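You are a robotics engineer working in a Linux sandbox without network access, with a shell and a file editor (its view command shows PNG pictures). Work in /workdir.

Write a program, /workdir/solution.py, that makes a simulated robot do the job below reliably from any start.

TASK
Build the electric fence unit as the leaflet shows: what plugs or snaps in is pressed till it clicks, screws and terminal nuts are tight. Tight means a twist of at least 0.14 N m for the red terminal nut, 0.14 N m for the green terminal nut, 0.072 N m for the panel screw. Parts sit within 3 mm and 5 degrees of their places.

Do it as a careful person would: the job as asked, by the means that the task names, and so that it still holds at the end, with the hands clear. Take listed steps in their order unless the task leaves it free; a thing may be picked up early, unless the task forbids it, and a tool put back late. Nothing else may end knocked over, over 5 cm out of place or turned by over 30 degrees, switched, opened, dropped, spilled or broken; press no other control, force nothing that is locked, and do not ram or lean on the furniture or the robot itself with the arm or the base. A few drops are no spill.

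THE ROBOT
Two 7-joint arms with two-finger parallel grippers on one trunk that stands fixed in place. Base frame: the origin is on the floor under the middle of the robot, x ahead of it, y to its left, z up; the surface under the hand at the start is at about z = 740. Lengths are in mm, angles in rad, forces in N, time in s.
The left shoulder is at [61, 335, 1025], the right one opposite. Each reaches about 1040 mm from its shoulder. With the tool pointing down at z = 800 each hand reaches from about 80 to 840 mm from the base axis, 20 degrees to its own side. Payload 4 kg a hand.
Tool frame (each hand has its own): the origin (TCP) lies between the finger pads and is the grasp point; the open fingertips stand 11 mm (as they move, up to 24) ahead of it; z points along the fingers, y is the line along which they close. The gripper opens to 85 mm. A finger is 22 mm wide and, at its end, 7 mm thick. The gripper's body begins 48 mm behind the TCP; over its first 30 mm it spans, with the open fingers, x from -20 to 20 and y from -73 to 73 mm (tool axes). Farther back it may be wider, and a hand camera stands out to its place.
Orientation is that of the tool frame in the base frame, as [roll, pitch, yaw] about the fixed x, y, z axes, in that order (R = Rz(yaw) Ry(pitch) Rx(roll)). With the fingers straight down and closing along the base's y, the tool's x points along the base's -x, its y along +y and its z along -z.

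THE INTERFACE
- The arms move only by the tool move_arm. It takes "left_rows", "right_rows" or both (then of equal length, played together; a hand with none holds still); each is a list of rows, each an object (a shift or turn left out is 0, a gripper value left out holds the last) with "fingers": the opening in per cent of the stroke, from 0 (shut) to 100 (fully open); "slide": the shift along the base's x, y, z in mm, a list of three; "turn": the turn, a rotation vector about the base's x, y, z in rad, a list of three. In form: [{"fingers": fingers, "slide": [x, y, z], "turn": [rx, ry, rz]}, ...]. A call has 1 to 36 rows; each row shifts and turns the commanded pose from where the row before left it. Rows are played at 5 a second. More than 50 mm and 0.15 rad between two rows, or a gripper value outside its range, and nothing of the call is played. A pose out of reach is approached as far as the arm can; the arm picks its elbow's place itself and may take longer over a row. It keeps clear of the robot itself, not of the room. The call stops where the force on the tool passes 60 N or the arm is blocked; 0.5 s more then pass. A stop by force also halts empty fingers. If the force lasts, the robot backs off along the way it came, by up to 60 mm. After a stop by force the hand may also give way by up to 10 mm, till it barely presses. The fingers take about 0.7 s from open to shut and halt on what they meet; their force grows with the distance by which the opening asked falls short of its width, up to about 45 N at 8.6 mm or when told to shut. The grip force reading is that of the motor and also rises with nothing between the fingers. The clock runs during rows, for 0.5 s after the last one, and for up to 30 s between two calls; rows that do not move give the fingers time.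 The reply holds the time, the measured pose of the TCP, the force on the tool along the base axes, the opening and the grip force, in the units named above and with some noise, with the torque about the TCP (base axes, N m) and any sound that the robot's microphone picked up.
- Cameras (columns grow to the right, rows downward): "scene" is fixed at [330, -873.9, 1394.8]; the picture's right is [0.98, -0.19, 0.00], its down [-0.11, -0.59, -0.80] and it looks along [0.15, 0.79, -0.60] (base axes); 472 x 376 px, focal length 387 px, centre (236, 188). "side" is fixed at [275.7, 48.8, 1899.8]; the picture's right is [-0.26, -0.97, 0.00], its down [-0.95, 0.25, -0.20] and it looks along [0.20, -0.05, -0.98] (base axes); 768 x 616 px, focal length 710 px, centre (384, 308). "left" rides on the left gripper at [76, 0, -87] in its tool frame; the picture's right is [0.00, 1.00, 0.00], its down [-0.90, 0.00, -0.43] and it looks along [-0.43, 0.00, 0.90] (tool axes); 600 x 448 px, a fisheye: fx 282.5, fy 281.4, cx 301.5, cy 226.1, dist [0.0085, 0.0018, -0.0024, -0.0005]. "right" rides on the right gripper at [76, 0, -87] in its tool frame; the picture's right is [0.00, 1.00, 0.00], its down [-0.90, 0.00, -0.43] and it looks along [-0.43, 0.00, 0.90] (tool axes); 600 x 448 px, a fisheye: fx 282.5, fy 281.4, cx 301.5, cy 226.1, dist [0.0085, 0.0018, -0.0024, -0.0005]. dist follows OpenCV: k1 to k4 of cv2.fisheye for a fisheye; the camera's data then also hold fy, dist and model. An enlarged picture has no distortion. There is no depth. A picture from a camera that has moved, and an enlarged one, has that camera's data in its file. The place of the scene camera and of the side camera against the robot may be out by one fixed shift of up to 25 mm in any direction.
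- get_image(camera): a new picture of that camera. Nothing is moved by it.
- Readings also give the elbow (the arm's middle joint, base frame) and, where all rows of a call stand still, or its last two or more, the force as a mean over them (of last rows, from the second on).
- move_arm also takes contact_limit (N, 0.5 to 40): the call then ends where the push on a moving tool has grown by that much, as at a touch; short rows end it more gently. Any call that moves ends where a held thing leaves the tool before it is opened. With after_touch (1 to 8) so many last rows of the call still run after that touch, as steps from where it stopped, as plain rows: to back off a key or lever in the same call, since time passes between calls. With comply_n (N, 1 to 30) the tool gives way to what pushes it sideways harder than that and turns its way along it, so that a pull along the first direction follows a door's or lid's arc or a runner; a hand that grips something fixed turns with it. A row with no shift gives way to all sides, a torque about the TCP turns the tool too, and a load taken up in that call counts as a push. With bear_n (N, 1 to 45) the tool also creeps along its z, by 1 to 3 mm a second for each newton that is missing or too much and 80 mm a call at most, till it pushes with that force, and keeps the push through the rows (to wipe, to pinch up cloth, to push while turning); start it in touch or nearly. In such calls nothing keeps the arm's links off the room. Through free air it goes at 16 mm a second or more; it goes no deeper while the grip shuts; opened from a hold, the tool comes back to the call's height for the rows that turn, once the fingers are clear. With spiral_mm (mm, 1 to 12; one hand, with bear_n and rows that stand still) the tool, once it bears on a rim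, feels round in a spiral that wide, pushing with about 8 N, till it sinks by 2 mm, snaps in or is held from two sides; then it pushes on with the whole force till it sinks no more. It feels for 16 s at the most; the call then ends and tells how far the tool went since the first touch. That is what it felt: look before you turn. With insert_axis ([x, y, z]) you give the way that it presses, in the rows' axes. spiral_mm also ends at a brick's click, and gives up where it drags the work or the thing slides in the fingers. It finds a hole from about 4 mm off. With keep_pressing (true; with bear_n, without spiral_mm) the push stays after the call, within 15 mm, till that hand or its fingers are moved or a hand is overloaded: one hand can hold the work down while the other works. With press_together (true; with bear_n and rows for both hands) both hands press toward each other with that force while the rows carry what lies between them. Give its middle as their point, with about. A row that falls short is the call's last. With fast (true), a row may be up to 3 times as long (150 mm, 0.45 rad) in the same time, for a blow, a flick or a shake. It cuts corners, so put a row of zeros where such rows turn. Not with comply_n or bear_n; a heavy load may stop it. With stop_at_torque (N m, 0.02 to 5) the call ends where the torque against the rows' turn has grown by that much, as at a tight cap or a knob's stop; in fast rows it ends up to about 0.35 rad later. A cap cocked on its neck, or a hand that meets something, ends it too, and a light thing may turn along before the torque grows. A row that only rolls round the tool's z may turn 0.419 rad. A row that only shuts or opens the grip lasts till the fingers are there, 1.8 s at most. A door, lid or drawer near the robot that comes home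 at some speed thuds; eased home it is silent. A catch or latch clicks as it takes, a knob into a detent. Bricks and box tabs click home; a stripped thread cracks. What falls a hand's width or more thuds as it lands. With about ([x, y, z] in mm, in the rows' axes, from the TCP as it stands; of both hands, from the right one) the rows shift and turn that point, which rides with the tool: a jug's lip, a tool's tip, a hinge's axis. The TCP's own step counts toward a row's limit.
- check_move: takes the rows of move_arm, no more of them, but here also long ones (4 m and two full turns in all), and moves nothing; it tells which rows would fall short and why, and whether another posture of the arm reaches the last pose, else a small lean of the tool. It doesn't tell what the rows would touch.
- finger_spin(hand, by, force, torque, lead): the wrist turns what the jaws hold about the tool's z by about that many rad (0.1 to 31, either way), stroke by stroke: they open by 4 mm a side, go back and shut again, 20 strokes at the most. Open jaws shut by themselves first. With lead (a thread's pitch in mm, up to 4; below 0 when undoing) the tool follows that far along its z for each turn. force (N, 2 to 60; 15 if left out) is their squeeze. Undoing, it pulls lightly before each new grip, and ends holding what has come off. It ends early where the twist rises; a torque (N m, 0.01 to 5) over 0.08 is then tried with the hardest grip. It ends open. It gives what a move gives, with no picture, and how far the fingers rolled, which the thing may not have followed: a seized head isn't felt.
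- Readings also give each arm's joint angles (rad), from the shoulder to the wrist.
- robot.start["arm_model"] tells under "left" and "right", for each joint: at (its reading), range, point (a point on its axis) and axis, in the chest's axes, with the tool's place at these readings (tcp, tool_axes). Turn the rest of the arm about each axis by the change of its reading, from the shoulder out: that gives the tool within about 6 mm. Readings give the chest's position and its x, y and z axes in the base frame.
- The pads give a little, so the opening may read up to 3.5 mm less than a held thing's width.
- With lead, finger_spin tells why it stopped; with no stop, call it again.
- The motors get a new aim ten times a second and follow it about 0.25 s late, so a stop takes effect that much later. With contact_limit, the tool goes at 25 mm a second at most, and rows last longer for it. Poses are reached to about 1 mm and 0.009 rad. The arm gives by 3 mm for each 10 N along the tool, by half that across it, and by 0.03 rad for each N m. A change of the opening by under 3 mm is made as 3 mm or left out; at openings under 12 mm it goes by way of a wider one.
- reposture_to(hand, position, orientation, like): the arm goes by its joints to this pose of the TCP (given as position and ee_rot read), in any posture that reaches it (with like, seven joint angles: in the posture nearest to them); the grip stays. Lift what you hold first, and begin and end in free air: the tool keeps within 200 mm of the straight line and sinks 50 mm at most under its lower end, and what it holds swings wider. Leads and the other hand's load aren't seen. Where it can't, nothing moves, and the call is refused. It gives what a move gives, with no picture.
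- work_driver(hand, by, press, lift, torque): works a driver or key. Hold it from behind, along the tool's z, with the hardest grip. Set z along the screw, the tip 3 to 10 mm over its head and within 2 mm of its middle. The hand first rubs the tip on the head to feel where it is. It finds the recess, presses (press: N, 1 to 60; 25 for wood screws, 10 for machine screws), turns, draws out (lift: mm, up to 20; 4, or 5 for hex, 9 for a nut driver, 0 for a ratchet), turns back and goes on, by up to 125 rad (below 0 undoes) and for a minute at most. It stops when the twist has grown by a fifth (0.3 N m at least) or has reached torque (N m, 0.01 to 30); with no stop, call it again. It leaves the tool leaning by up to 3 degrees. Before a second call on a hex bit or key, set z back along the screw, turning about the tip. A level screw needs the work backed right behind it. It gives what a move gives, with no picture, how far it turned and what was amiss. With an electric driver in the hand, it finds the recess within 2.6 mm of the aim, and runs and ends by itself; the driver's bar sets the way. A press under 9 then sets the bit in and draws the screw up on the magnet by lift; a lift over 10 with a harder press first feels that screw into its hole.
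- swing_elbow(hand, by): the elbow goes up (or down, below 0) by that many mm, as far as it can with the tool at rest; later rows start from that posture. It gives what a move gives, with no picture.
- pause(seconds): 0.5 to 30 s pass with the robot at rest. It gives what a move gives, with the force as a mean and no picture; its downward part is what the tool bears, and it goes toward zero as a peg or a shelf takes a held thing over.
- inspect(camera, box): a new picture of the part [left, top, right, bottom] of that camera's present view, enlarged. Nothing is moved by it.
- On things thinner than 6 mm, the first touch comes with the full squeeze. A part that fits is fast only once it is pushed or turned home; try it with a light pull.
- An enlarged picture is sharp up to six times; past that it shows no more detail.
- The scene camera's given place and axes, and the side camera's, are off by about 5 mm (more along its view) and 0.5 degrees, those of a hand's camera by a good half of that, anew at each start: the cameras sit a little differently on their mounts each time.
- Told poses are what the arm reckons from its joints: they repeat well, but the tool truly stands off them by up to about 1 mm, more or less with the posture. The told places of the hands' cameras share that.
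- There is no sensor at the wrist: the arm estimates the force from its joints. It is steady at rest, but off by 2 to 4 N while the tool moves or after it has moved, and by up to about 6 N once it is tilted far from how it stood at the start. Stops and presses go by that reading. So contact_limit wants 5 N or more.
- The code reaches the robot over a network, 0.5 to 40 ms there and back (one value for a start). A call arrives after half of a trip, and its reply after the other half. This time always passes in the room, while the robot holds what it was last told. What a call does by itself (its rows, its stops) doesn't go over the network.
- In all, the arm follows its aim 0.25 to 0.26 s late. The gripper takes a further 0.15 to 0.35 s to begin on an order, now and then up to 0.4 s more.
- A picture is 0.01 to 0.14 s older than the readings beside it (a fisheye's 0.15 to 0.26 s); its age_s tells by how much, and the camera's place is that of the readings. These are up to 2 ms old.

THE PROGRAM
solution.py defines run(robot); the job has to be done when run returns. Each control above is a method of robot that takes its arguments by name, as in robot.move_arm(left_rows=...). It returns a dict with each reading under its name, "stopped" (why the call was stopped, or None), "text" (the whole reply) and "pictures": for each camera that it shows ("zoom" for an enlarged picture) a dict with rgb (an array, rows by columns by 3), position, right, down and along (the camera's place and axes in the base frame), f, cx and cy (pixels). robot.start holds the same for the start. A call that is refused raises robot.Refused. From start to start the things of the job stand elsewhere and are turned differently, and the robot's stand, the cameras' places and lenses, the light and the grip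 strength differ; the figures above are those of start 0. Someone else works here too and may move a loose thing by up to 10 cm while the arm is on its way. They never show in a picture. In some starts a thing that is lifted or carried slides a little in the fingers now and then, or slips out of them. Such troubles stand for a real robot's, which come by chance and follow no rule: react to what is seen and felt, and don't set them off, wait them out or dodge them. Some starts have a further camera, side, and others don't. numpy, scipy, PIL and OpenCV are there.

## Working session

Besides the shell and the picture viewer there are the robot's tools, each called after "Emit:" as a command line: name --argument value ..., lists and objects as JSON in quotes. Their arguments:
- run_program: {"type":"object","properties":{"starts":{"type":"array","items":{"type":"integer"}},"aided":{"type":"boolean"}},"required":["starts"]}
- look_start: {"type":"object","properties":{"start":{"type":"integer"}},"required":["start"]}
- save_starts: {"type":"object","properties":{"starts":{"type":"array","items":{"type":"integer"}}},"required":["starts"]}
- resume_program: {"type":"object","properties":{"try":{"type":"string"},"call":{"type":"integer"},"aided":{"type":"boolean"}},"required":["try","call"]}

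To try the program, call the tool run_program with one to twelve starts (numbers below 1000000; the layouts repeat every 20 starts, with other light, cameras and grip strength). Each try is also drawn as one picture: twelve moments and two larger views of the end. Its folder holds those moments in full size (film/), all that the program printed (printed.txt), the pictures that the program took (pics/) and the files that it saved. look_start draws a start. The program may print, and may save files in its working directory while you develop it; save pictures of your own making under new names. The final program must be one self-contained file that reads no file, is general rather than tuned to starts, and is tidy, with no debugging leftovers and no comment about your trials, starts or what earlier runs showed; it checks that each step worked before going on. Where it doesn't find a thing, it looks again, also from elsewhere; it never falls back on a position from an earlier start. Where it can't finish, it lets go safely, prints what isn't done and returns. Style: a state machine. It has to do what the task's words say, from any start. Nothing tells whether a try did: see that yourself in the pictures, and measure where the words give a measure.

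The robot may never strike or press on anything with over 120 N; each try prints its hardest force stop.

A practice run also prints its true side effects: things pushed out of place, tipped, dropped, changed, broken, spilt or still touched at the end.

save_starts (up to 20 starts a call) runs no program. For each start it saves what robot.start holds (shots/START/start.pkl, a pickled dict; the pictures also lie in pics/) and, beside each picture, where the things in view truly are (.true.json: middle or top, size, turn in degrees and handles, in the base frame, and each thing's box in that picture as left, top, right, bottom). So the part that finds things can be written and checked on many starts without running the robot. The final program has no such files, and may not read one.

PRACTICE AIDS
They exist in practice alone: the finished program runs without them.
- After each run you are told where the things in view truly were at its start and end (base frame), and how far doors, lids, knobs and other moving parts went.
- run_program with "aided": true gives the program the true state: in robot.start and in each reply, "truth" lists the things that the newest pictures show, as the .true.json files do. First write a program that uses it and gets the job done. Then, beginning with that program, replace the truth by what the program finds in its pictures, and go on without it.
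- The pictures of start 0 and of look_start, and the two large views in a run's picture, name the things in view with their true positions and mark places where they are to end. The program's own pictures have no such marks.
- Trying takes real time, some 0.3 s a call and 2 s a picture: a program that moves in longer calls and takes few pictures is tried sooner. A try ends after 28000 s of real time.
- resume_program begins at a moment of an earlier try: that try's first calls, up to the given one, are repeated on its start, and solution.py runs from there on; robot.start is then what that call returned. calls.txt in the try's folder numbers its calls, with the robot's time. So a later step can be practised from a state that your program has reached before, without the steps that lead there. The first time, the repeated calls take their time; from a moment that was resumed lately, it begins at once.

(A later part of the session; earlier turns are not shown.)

View /workdir/pics/m.png

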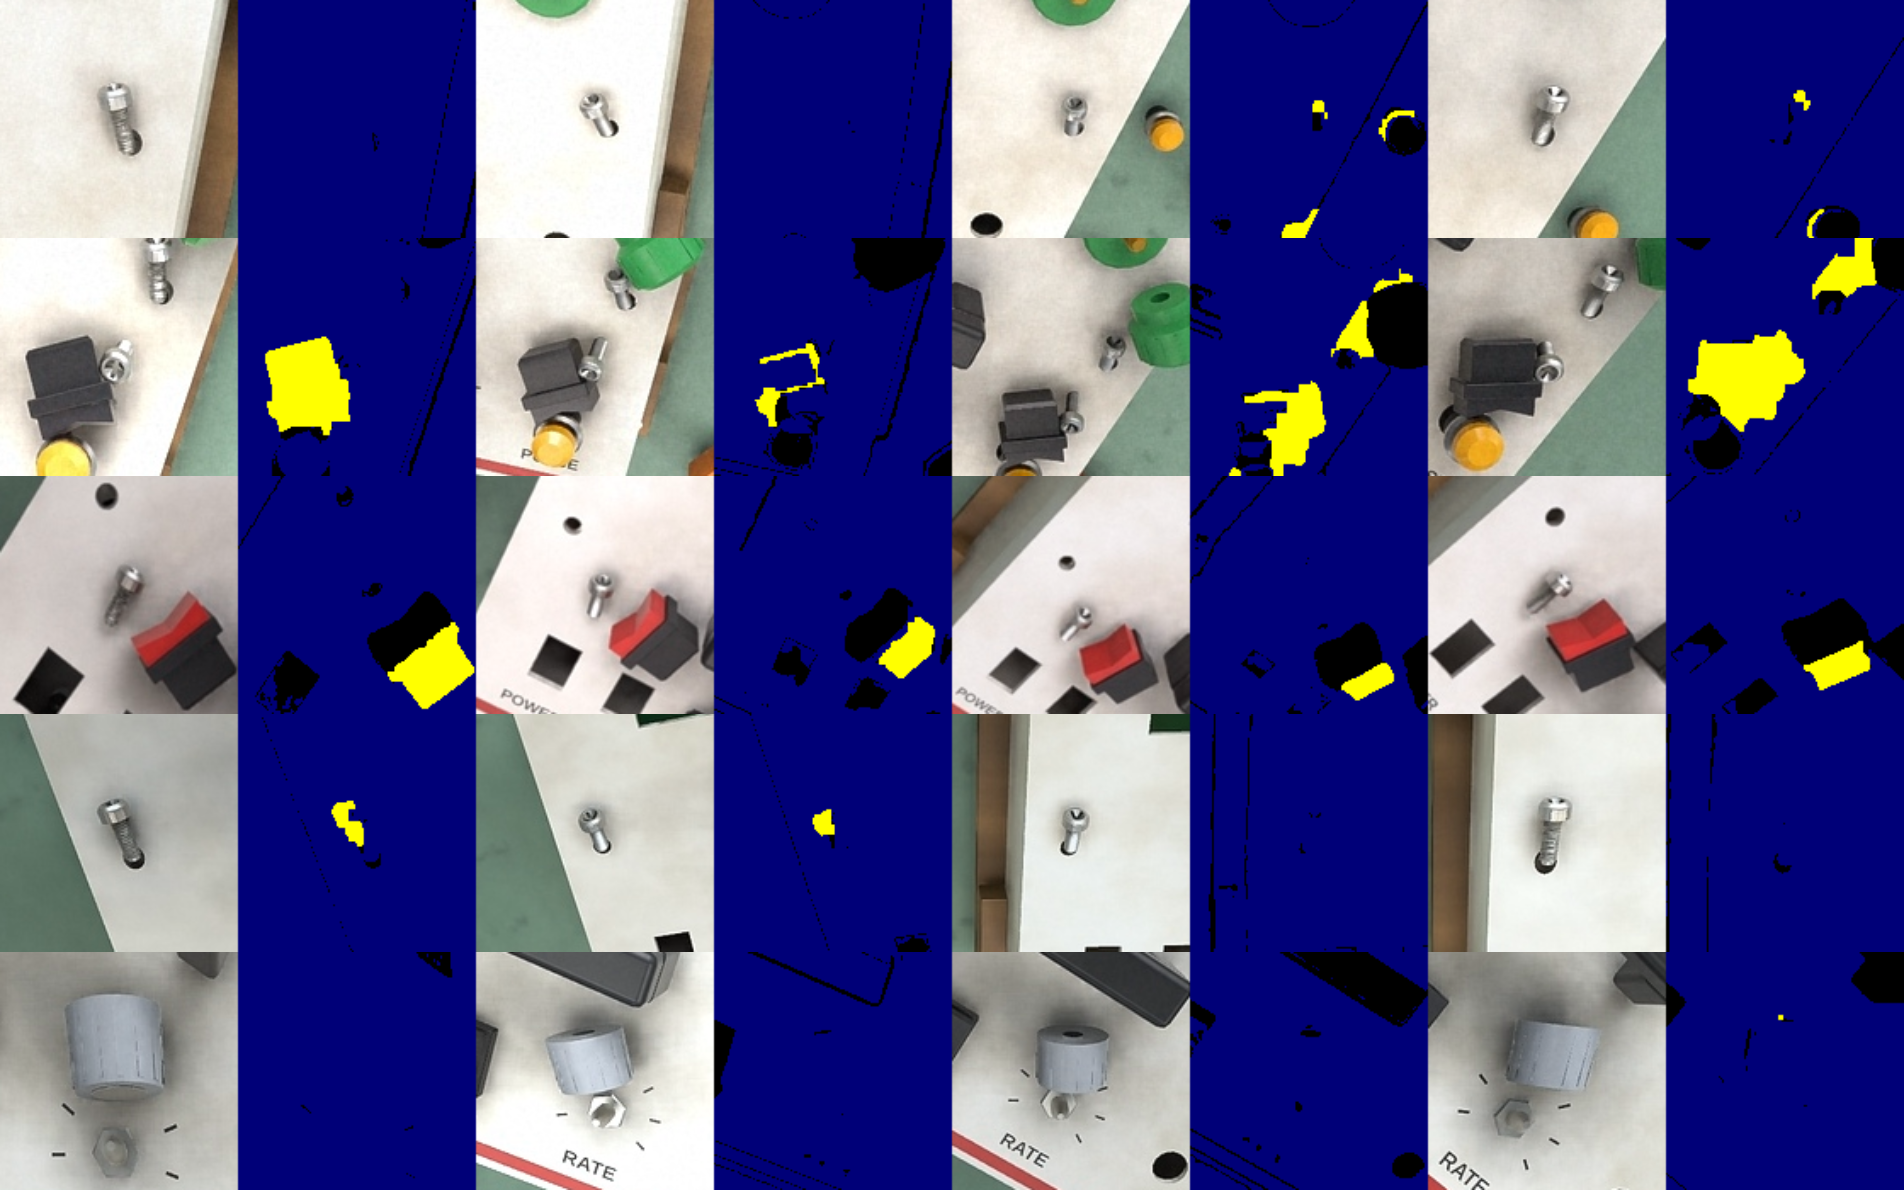

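```bash
cd /workdir; ls; ls src dev old; wc -l src/*
```

```text
dev
old
pics
runs
shots
solution.py
src
start0
dev:
build.py
dbg.py
drops.py
dv.py
e1.py
e2.py
ed.py
fh2.py
fh3.py
fit_housing.py
found20.pk
found21.pk
found22.pk
found23.pk
found24.pk
found25.pk
found26.pk
found27.pk
found28.pk
found29.pk
found30.pk
found33.pk
found34.pk
found35.pk
found36.pk
found39.pk
found46.pk
found47.pk
found48.pk
found49.pk
found51.pk
found52.pk
found57.pk
found61.pk
found62.pk
found66.pk
found68.pk
found72.pk
found74.pk
found77.pk
found81.pk
found82.pk
fp.py
fp2.py
fparts.py
gripview.py
kinds.py
ldrop.py
lg
lib0.py
lst.py
mont.py
mounts.pk
odd.py
ortho.py
pfit.py
pfit2.py
sumlog.py
survey_only.py
sv.py
t1.py
t2.py
t3.py
t4.py
t5.py
tcol.py
tfind.py
tins.py
tpar.py
tplan.py
tri.py
tstock.py
v1.py
x1.py
x10.py
x11.py
x12.py
x13.py
x14.py
x15.py
x16.py
x17.py
x18.py
x19.py
x2.py
x20.py
x21.py
x22.py
x23.py
x24.py
x25.py
x3.py
x4.py
x5.py
x6.py
x7.py
x8.py
x9.py
xl.py
y1.py
y2.py
z1.py

old:
src_1330
src_1630
src_1750
src_run030
src_run031

src:
s00_head.py
s10_geometry.py
s20_models.py
s25_kit.py
s30_view.py
s40_arm.py
s50_find.py
s60_bench.py
s70_plan.py
s80_job.py
    12 src/s00_head.py
   175 src/s10_geometry.py
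   139 src/s20_models.py
   120 src/s25_kit.py
   270 src/s30_view.py
   263 src/s40_arm.py
   247 src/s50_find.py
   269 src/s60_bench.py
   266 src/s70_plan.py
   607 src/s80_job.py
  2368 total
```

```bash
cd /workdir; cat src/s60_bench.py
```

```text
# ----------------------------------------------------------------------------
# What stands where on the table
# ----------------------------------------------------------------------------

MAP_CORNER = np.array([0.0, -1000.0])
MAP_SHAPE = (1200, 2000)
CELL = 4
CELLS = MAP_CORNER + CELL * (np.moveaxis(np.indices((MAP_SHAPE[0] // CELL, MAP_SHAPE[1] // CELL)), 0, -1) + 0.5)


def fill_hull(image, places, value):
    """Fills the convex hull of some (column, row) places."""
    corners = np.round(8 * np.clip(places, -4000, 4000)).astype(np.int32)
    cv2.fillConvexPoly(image, cv2.convexHull(corners), value, shift=3)


def silhouettes(view):
    """For each solid that stands in a view's way: its colour, the height of its top and its pixels."""
    for model, T in view.blockers:
        for solid in model.solids:
            corners = carry(T, solid.corners)
            if view.lens.shows(view.project(corners), -300).any():
                shape = np.zeros(view.lens.size[::-1], np.uint8)
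                fill_hull(shape, view.project(corners), 1)
                yield solid.colour, corners[:, 2].max(), shape


def read_view(view):
    """For each pixel: down to which height over the table its line of sight is known to be free (255: none),
    and whether it shows something unknown."""
    ground = view.mask("ground")
    free, known = np.where(ground, 0, 255).astype(np.uint8), np.zeros(ground.shape, np.uint8)
    for colour, top, shape in silhouettes(view):
        known |= shape
        shown = (shape > 0) if colour == "any" else (shape > 0) & (view.mask(colour) | ground)
        free[shown] = np.maximum(free[shown] % 255, int(np.clip(top - TABLE, 0, 254)))
    return cv2.dilate(free, np.ones((3, 3))), (cv2.dilate(known, np.ones((7, 7))) == 0) & ~ground


def read_strays(view, kind):
    """For each pixel: 1 where it shows something stray in a kind's colours, -1 where it cannot show that kind, else 0.
    On white, grey things stand out only by being darker or bluer than what is round them, and from shadows by their edges."""
    def patch(mm):
        return np.ones((int(mm / view.mm_per_pixel(view.on_level(view.lens.centre, TABLE + RIM))) | 1,) * 2, np.uint8)

    def morph(mask, how, mm):
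        return cv2.morphologyEx(mask.astype(np.uint8), how, patch(mm)) > 0

    shell, fittings, known = np.zeros((3, *view.lens.size[::-1]), bool)
    for colour, _, shape in silhouettes(view):
        if colour == "white":
            shell |= shape > 0
        else:
            near = morph(shape, cv2.MORPH_DILATE, 4)
            fittings |= near
            known |= near & (colour == "any" or view.mask(colour))
    soft = cv2.medianBlur(view.image.rgb, len(patch(2.6))).astype(np.float32) + 4
    value, tint = soft.max(2), np.log(soft[..., 2] / soft[..., 0])
    bright = view.mask("white") & (value > 0.7 * cv2.morphologyEx(value, cv2.MORPH_CLOSE, patch(34)))
    bright &= tint < np.median(np.r_[0, tint[bright & shell]]) + 0.05
    edges = (np.hypot(*view.image.slopes(1.0)).max(2) > 4) & ~fittings
    white = bright | (view.mask("white") & ~morph(edges, cv2.MORPH_DILATE, kind.size.min()))
    own, plain = view.mask(*kind.colours) & ~white, view.mask("ground") | white
    stray = morph(own & ~known & ~plain, cv2.MORPH_OPEN, 1.5)
    stray |= morph(stray, cv2.MORPH_DILATE, 7) & morph(edges, cv2.MORPH_CLOSE, 2.5) & view.mask("metal") & view.mask(*kind.colours)
    stray = ndimage.binary_fill_holes(morph(stray, cv2.MORPH_CLOSE, 4))
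    return np.where(stray, 1, np.where(plain | (known & ~own), -1, 0))


def strays(views, kind, housing):
    """(fullness, middle) for the lumps of space, in or on the unit, in which the views show something stray in a kind's
    colours. The fullness, from 0 to 1, tells how far such a lump fills that kind's size."""
    cell, readings = max(kind.size.mean() / 10, 1.5), [read_strays(view, kind) for view in views]
    x, y, z = np.arange(-95, 95, cell), np.arange(-130, 130, cell), np.arange(FLOOR, RIM + 50, cell)
    filled = np.zeros((len(x), len(y), len(z)), np.float32)
    for k, level in enumerate(z):
        points = carry(housing, np.stack(np.meshgrid(x, y, [level], indexing="ij"), -1)[:, :, 0])
        votes = np.array([reading[view.index(view.project(points))] for view, reading in zip(views, readings)])
        likely = (votes > 0).sum(0) >= 2
        votes = votes[:, likely] * np.array([view.open_to(points[likely], 1.5) for view in views])
        filled[likely, k] = ((votes > 0).sum(0) >= 2) & (votes >= 0).all(0)
    side = round(sum(solid.volume for solid in kind.model.solids) ** (1 / 3) / cell)
    fullness = ndimage.uniform_filter(filled, side, mode="constant")
    depth = ndimage.gaussian_filter(filled, side / 2, mode="constant")
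    peaks = (depth == ndimage.maximum_filter(depth, 2 * side + 1)) & (fullness > 0.25)
    return [(fullness[i, j, k], carry(housing, (x[i], y[j], z[k]))) for i, j, k in np.argwhere(peaks)]


def scan_ground(views, placed):
    """For each cell: whether it is bare green table, and how high something unknown may stand on it. An unknown
    thing is what shows in the pictures, is none of the placed things, and that no view sees past."""
    readings = [(view, *read_view(view.behind(placed))) for view in views]

    def votes(cells, z):
        points = np.column_stack([CELLS[cells], np.full(cells.sum(), z)])
        counts = np.zeros((len(points), 3), int)
        for view, free, strange in readings:
            uv = view.project(points)
            at = view.index(uv)
            counts += np.stack([view.has_colour("table", uv), free[at] < z - TABLE, strange[at]], 1) & view.lens.shows(uv)[:, None]
        maps = np.zeros((3, *cells.shape), int)
        maps[:, cells] = counts.T
        return maps

    green = (votes(np.ones(CELLS.shape[:2], bool), TABLE)[0] >= 2).astype(np.uint8)
    table = np.zeros_like(green)
    fill_hull(table, np.argwhere(cv2.morphologyEx(green, cv2.MORPH_OPEN, np.ones((5, 5))))[:, ::-1], 1)
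    heights = np.full(table.shape, TABLE, np.float32)
    cells = cv2.dilate(cv2.erode(table, np.ones((7, 7))), np.ones((1, 101))) > 0
    for z in (4, 10, 16, 22, 28, 36, 46, 58, 70, 85, 100, 115):
        _, past, strange = votes(cells, TABLE + z)
        filled = (past == 0) & (strange >= 2)
        heights[filled] = TABLE + (1.1 * z + 4 if z < 115 else 300)
        if z <= 10:
            table[strange >= np.maximum(past, 2)] = 0
        if z >= 22:
            cells = cv2.dilate(filled.astype(np.uint8), np.ones((3, 3))) > 0
    return table, np.minimum(heights, TABLE + standing_limit(heights > TABLE))


def standing_limit(footprints):
    """How high things with these footprints can stand: by their thickness, and leaning back from their fronts."""
    solid = ndimage.binary_fill_holes(ndimage.binary_closing(footprints, np.ones((3, 3))) | footprints)
    labels, count = ndimage.label(solid)
    thickness = np.r_[0, ndimage.maximum(ndimage.distance_transform_edt(solid), labels, np.arange(1, count + 1))]
    rows = np.arange(len(solid))[:, None]
    from_front = rows - np.maximum.accumulate(np.where(solid, 0, rows), 0)
    return np.minimum(20 + 2.5 * CELL * thickness[labels], 32 + 2 * CELL * from_front).astype(np.float32)


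class Relief:
    """The height of all that stands on the table, for each square millimetre, in tenths of a millimetre."""

    def __init__(self, placed, unknown):
        heights = np.full(MAP_SHAPE, 10 * TABLE, np.int16)
        pieces = [carry(T, solid.corners) for model, T in placed for solid in model.solids]
        for corners in sorted(pieces, key=lambda corners: corners[:, 2].max()):
            fill_hull(heights, (corners[:, :2] - MAP_CORNER)[:, ::-1], round(10 * corners[:, 2].max()))
        self.widened = {0: np.maximum(heights, (10 * unknown).astype(np.int16).repeat(CELL, 0).repeat(CELL, 1))}

    def over(self, points, margin):
        """How far the things within `margin` of some points stand over them, at the most."""
        if margin not in self.widened:
            disc = cv2.getStructuringElement(cv2.MORPH_ELLIPSE, (2 * margin + 1,) * 2)
            self.widened[margin] = cv2.dilate(self.widened[0], disc)
        i, j = np.clip(np.round(points[:, :2] - MAP_CORNER), 0, np.subtract(MAP_SHAPE, 1)).astype(int).T
        return float((self.widened[margin][i, j] / 10 - points[:, 2]).max())


class Part:
    """A part that lies loose. It is not `sure` while it may have fallen over unseen, and `askew` on top of other things."""

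    def __init__(self, kind, T, sure):
        self.kind, self.pose, self.sure, self.askew = kind, T, sure, False

    @property
    def middle(self):
        return carry(self.pose, self.kind.model.middle)

    @property
    def fallen(self):
        return lean_of(self.pose) > 0.5


class Bench:
    """The housing, the parts that are fitted (in its frame), the loose parts and all the rest."""

    def __init__(self):
        self.housing = None
        self.fitted = [(HOUSING, np.eye(4))]
        self.loose = []
        self.false_leads = []       # (kind, place) for where a part has been sought in vain
        self.rack = None
        self.slots = {}             # for each fuse, its pose in the rack
        self.table = np.zeros(CELLS.shape[:2], np.uint8)
        self.unknown = np.full(CELLS.shape[:2], TABLE, np.float32)
        self.clutter = np.zeros(CELLS.shape[:2], bool)

    def seat_of(self, kind):
        return next(T for other, T in self.fitted if other is kind)

    def pose_of(self, kind):
        return self.housing @ self.seat_of(kind)

    def unit(self):
        """(model, pose) for the housing and all that is fitted to it."""
        return [] if self.housing is None else [(kind.model, self.housing @ T) for kind, T in self.fitted]

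    def is_over_unit(self, point):
        return (np.abs(carry(inverse(self.housing), point)[:2]) < (90, 125)).all()

    def placed(self, without=None):
        """(model, pose) for all the known things."""
        loose = [(part.kind.model, part.pose) for part in self.loose if part is not without]
        return self.unit() + loose + ([] if self.rack is None else [(RACK, self.rack)])

    def around(self, part):
        """The known things that may hide a part."""
        return [(model, T) for model, T in self.placed(part) if model.gap(carry(inverse(T), [part.middle]))[0] < 100]

    def relief(self, without=None, caution=1.0):
        """The relief without one loose part. The heights of the unknown things are upper bounds;
        for the low ones among them, `caution` is the share of that bound to reckon with."""
        labels, _ = ndimage.label(self.unknown > TABLE)
        tall = np.isin(labels, labels[self.unknown > TABLE + 130])
        return Relief(self.placed(without), TABLE + (self.unknown - TABLE) * np.where(tall, 1, caution))

    def doubt(self, point):
        """What speaks against a sighting where something else has stood from the start."""
        i, j = np.clip((point[:2] - MAP_CORNER) // CELL, 0, np.subtract(self.clutter.shape, 1)).astype(int)
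        return 0.2 * self.clutter[i, j]

    def give_up(self, part):
        self.loose.remove(part)
        self.false_leads.append((part.kind, part.middle))

    def find_parts(self, views, wanted, fallen, lost_at=None):
        """Adds the missing parts that show in the views. `wanted` lists a kind for each part that is yet to be fitted.
        Of several sightings it takes those that are clear, have not proved false, and lie near where the part was lost."""
        def missing(kind):
            return wanted.count(kind) > sum(part.kind is kind for part in self.loose)

        def promise(score, part):
            in_vain = sum(kind is part.kind and np.linalg.norm(place - part.middle) < 15 for kind, place in self.false_leads)
            return score - 0.3 * in_vain - (0 if lost_at is None else np.linalg.norm((part.middle - lost_at)[:2]) / 1000)

        views = [view.behind(self.unit()) for view in views]
        if missing(PANEL):
            T, share = find_white_box(views, PANEL.model, (178, 248), PANEL_TOP)
            if share > 0.4:
                self.loose.append(Part(PANEL, T, True))
        views = [view.behind([(PANEL.model, part.pose) for part in self.loose if part.kind is PANEL]) for view in views]
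        kinds = [kind for kind in dict.fromkeys(wanted) if missing(kind) and kind is not PANEL]
        found = sightings(views, kinds, fallen)
        for kind in kinds if fallen else ():
            found += [(0.2 + fullness / 2, kind, pose(middle - kind.model.middle)) for fullness, middle in strays(views, kind, self.housing)]
        found = [(score - self.doubt(carry(T, kind.model.middle)), Part(kind, T, not fallen)) for score, kind, T in found]
        for score, part in sorted(found, key=lambda one: -promise(*one)):
            taken = not self.is_over_unit(part.middle) and any(model.gap(carry(inverse(T), [part.middle]))[0] < 2.5 for model, T in self.placed())
            #D note('sighting', part.kind.name, part.middle, round(lean_of(part.pose) / DEG), round(score, 2), 'doubt', self.doubt(part.middle), 'promise', round(promise(score, part), 2), 'taken' if taken else '') if fallen else None
            if score > 0.3 and missing(part.kind) and not taken:
                self.loose.append(part)
                #D note('stock', part.kind.name, part.pose[:3, 3], round(yaw_of(part.pose) / DEG), round(lean_of(part.pose) / DEG), round(score, 2))
        self.note_slots()

    def note_slots(self):
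        """Notes where the fuses stand in their rack, and so the rack."""
        for part in self.loose:
            if part.kind.stand and part.sure and not (part.fallen or part.askew):
                self.slots[part.kind] = part.pose
        if YELLOW_FUSE in self.slots:
            self.rack = shifted(self.slots[YELLOW_FUSE], -RACK_SLOT * UP)

    def take_stock(self, views, wide_views, wanted):
        """Notes all that a survey's views show. Once the table has been surveyed, parts may also have fallen over."""
        for part in list(self.loose):
            if part.kind is PANEL or examine([view.behind(self.unit()) for view in views], part.kind, part.pose)[1] < 0.3:
                self.loose.remove(part)
        again = self.table.any()
        self.find_parts(views, wanted, again)
        self.table, self.unknown = scan_ground(views + wide_views, self.placed())
        if not again:
            self.clutter = ndimage.binary_dilation((self.unknown > TABLE) | (ndimage.binary_fill_holes(self.table) > self.table))

    def free_spots(self, relief, radius):
        """(place, room) for places on the green table that have more room round them than `radius`."""
        clear = (relief.widened[0][::CELL, ::CELL] <= 10 * (TABLE + 1)) & (self.table > 0)
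        room = CELL * cv2.distanceTransform(clear.astype(np.uint8), cv2.DIST_L2, 3)[::5, ::5]
        return list(zip(CELLS[::5, ::5][room > radius], room[room > radius]))
```

```bash
cd /workdir; diff old/src_run031/s60_bench.py src/s60_bench.py; cat dev/x24.py; cat dev/x25.py
```

```text
42c42
<     On white, grey things stand out only by being darker or bluer than what is round them."""
---
>     On white, grey things stand out only by being darker or bluer than what is round them, and from shadows by their edges."""
45a46,56
>     def morph(mask, how, mm):
>         return cv2.morphologyEx(mask.astype(np.uint8), how, patch(mm)) > 0
> 
>     shell, fittings, known = np.zeros((3, *view.lens.size[::-1]), bool)
>     for colour, _, shape in silhouettes(view):
>         if colour == "white":
>             shell |= shape > 0
>         else:
>             near = morph(shape, cv2.MORPH_DILATE, 4)
>             fittings |= near
>             known |= near & (colour == "any" or view.mask(colour))
48,56c59,66
<     white = view.mask("white") & (value > 0.7 * cv2.morphologyEx(value, cv2.MORPH_CLOSE, patch(34)))
<     white &= tint < np.median(np.r_[0, tint[white]]) + 0.05
<     own, known = view.mask(*kind.colours) & ~white, view.mask("ground") | white
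<     plain = known.copy()
<     for colour, _, shape in silhouettes(view):
<         if colour != "white":
<             known |= (cv2.dilate(shape, patch(4)) > 0) & (colour == "any" or view.mask(colour))
<     stray = cv2.morphologyEx((own & ~known).astype(np.uint8), cv2.MORPH_OPEN, patch(1.5))
<     stray = ndimage.binary_fill_holes(cv2.morphologyEx(stray, cv2.MORPH_CLOSE, patch(4)))
---
>     bright = view.mask("white") & (value > 0.7 * cv2.morphologyEx(value, cv2.MORPH_CLOSE, patch(34)))
>     bright &= tint < np.median(np.r_[0, tint[bright & shell]]) + 0.05
>     edges = (np.hypot(*view.image.slopes(1.0)).max(2) > 4) & ~fittings
>     white = bright | (view.mask("white") & ~morph(edges, cv2.MORPH_DILATE, kind.size.min()))
>     own, plain = view.mask(*kind.colours) & ~white, view.mask("ground") | white
>     stray = morph(own & ~known & ~plain, cv2.MORPH_OPEN, 1.5)
>     stray |= morph(stray, cv2.MORPH_DILATE, 7) & morph(edges, cv2.MORPH_CLOSE, 2.5) & view.mask("metal") & view.mask(*kind.colours)
>     stray = ndimage.binary_fill_holes(morph(stray, cv2.MORPH_CLOSE, 4))
162c172
<         self.false_leads = []       # (kind, place) for the sightings that a close look has not borne out
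---
>         self.false_leads = []       # (kind, place) for where a part has been sought in vain
198,206c208,219
<     def doubt(self, kind, T):
<         """What speaks against a sighting: something else has stood there from the start, or it has proved false before."""
<         middle = carry(T, kind.model.middle)
<         i, j = np.clip((middle[:2] - MAP_CORNER) // CELL, 0, np.subtract(self.clutter.shape, 1)).astype(int)
<         in_vain = sum(other is kind and np.linalg.norm(place - middle) < 12 for other, place in self.false_leads)
<         return 0.2 * self.clutter[i, j] + 0.12 * in_vain
< 
<     def find_parts(self, views, wanted, fallen):
<         """Adds the missing parts that show in the views. `wanted` lists a kind for each part that is yet to be fitted."""
---
>     def doubt(self, point):
>         """What speaks against a sighting where something else has stood from the start."""
>         i, j = np.clip((point[:2] - MAP_CORNER) // CELL, 0, np.subtract(self.clutter.shape, 1)).astype(int)
>         return 0.2 * self.clutter[i, j]
> 
>     def give_up(self, part):
>         self.loose.remove(part)
>         self.false_leads.append((part.kind, part.middle))
> 
>     def find_parts(self, views, wanted, fallen, lost_at=None):
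>         """Adds the missing parts that show in the views. `wanted` lists a kind for each part that is yet to be fitted.
>         Of several sightings it takes those that are clear, have not proved false, and lie near where the part was lost."""
209a223,226
>         def promise(score, part):
>             in_vain = sum(kind is part.kind and np.linalg.norm(place - part.middle) < 15 for kind, place in self.false_leads)
>             return score - 0.3 * in_vain - (0 if lost_at is None else np.linalg.norm((part.middle - lost_at)[:2]) / 1000)
> 
220,221c237,238
<         found = [(score - self.doubt(kind, T), Part(kind, T, not fallen)) for score, kind, T in found]
<         for score, part in sorted(found, key=lambda one: -one[0]):
---
>         found = [(score - self.doubt(carry(T, kind.model.middle)), Part(kind, T, not fallen)) for score, kind, T in found]
>         for score, part in sorted(found, key=lambda one: -promise(*one)):
223c240
<             #D note('sighting', part.kind.name, part.middle, round(lean_of(part.pose) / DEG), round(score, 2), 'doubt', self.doubt(part.kind, part.pose), 'taken' if taken else '') if fallen else None
---
>             #D note('sighting', part.kind.name, part.middle, round(lean_of(part.pose) / DEG), round(score, 2), 'doubt', self.doubt(part.middle), 'promise', round(promise(score, part), 2), 'taken' if taken else '') if fallen else None
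245c262,263
<         self.clutter = self.clutter if again else self.unknown > TABLE
---
>         if not again:
>             self.clutter = ndimage.binary_dilation((self.unknown > TABLE) | (ndimage.binary_fill_holes(self.table) > self.table))
from ldrop import *
import zlib,PIL.Image
def state_bench(f):
    return dbench(dict(state=pickle.loads(zlib.decompress(open(glob.glob('/workdir/runs/'+f)[0],'rb').read()))))
cases=[]
for i,d in enumerate(drops()):
    b=dbench(d); kind=KINDS[d['kind']]
    if kind is PANEL or not d['true']: continue
    cases.append((i,kind,b,lambda d=d:dviews(d,'dsearch'),np.array(d['true']['centre'],float)))
cases.append(('139',SCREW,state_bench('031_start139/state_0523*'),lambda:[lv(f'031_start139/v{n}_*') for n in range(125,129)],np.array([648,258,830.])))
cases.append(('135',KNOB,state_bench('031_start135/state_2482*'),lambda:[lv(f'031_start135/v{n}_*') for n in range(359,363)],np.array([652,10,837.])))
if __name__=='__main__':
  for i,kind,b,get,c in cases:
    vs=get()
    for v in vs: v.blockers=[x for x in v.blockers if x[0].high[2]<30 and x[0].low[2]<-50]+b.unit()
    kinds=[kind]+[k for k in (SCREW,KNOB) if k is not kind and len(b.fitted)>1 and any(k is PANEL for k,_ in b.fitted)]
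    for k in kinds:
        L=sorted(strays(vs,k,b.housing),key=lambda l:-l[0])
        print(i,k.name,'(true)' if k is kind else '','unit' if b.is_over_unit(c) else 'off',[(round(float(f),2),int(np.linalg.norm(m-c))) for f,m in L[:6]],flush=True)
from x24 import *
ims=[]
for i,kind,b,get,c in cases:
    if str(i) not in sys.argv[1:]: continue
    vs=get(); print(i,carry(inverse(b.housing),c))
    for v in vs: v.blockers=[x for x in v.blockers if x[0].high[2]<30 and x[0].low[2]<-50]+b.unit()
    row=[]
    for v in vs:
        r=read_strays(v,kind); u=np.clip(v.project(c).astype(int),70,v.lens.size-70); sl=np.s_[u[1]-70:u[1]+70,u[0]-70:u[0]+70]
        m=np.zeros_like(v.rgb); m[r>0]=(255,255,0); m[r<0]=(0,0,120)
        row+=[v.rgb[sl],m[sl]]
    ims.append(cv2.resize(np.hstack(row),None,fx=1.7,fy=1.7))
PIL.Image.fromarray(np.vstack(ims)).save('/workdir/pics/m.png')
```

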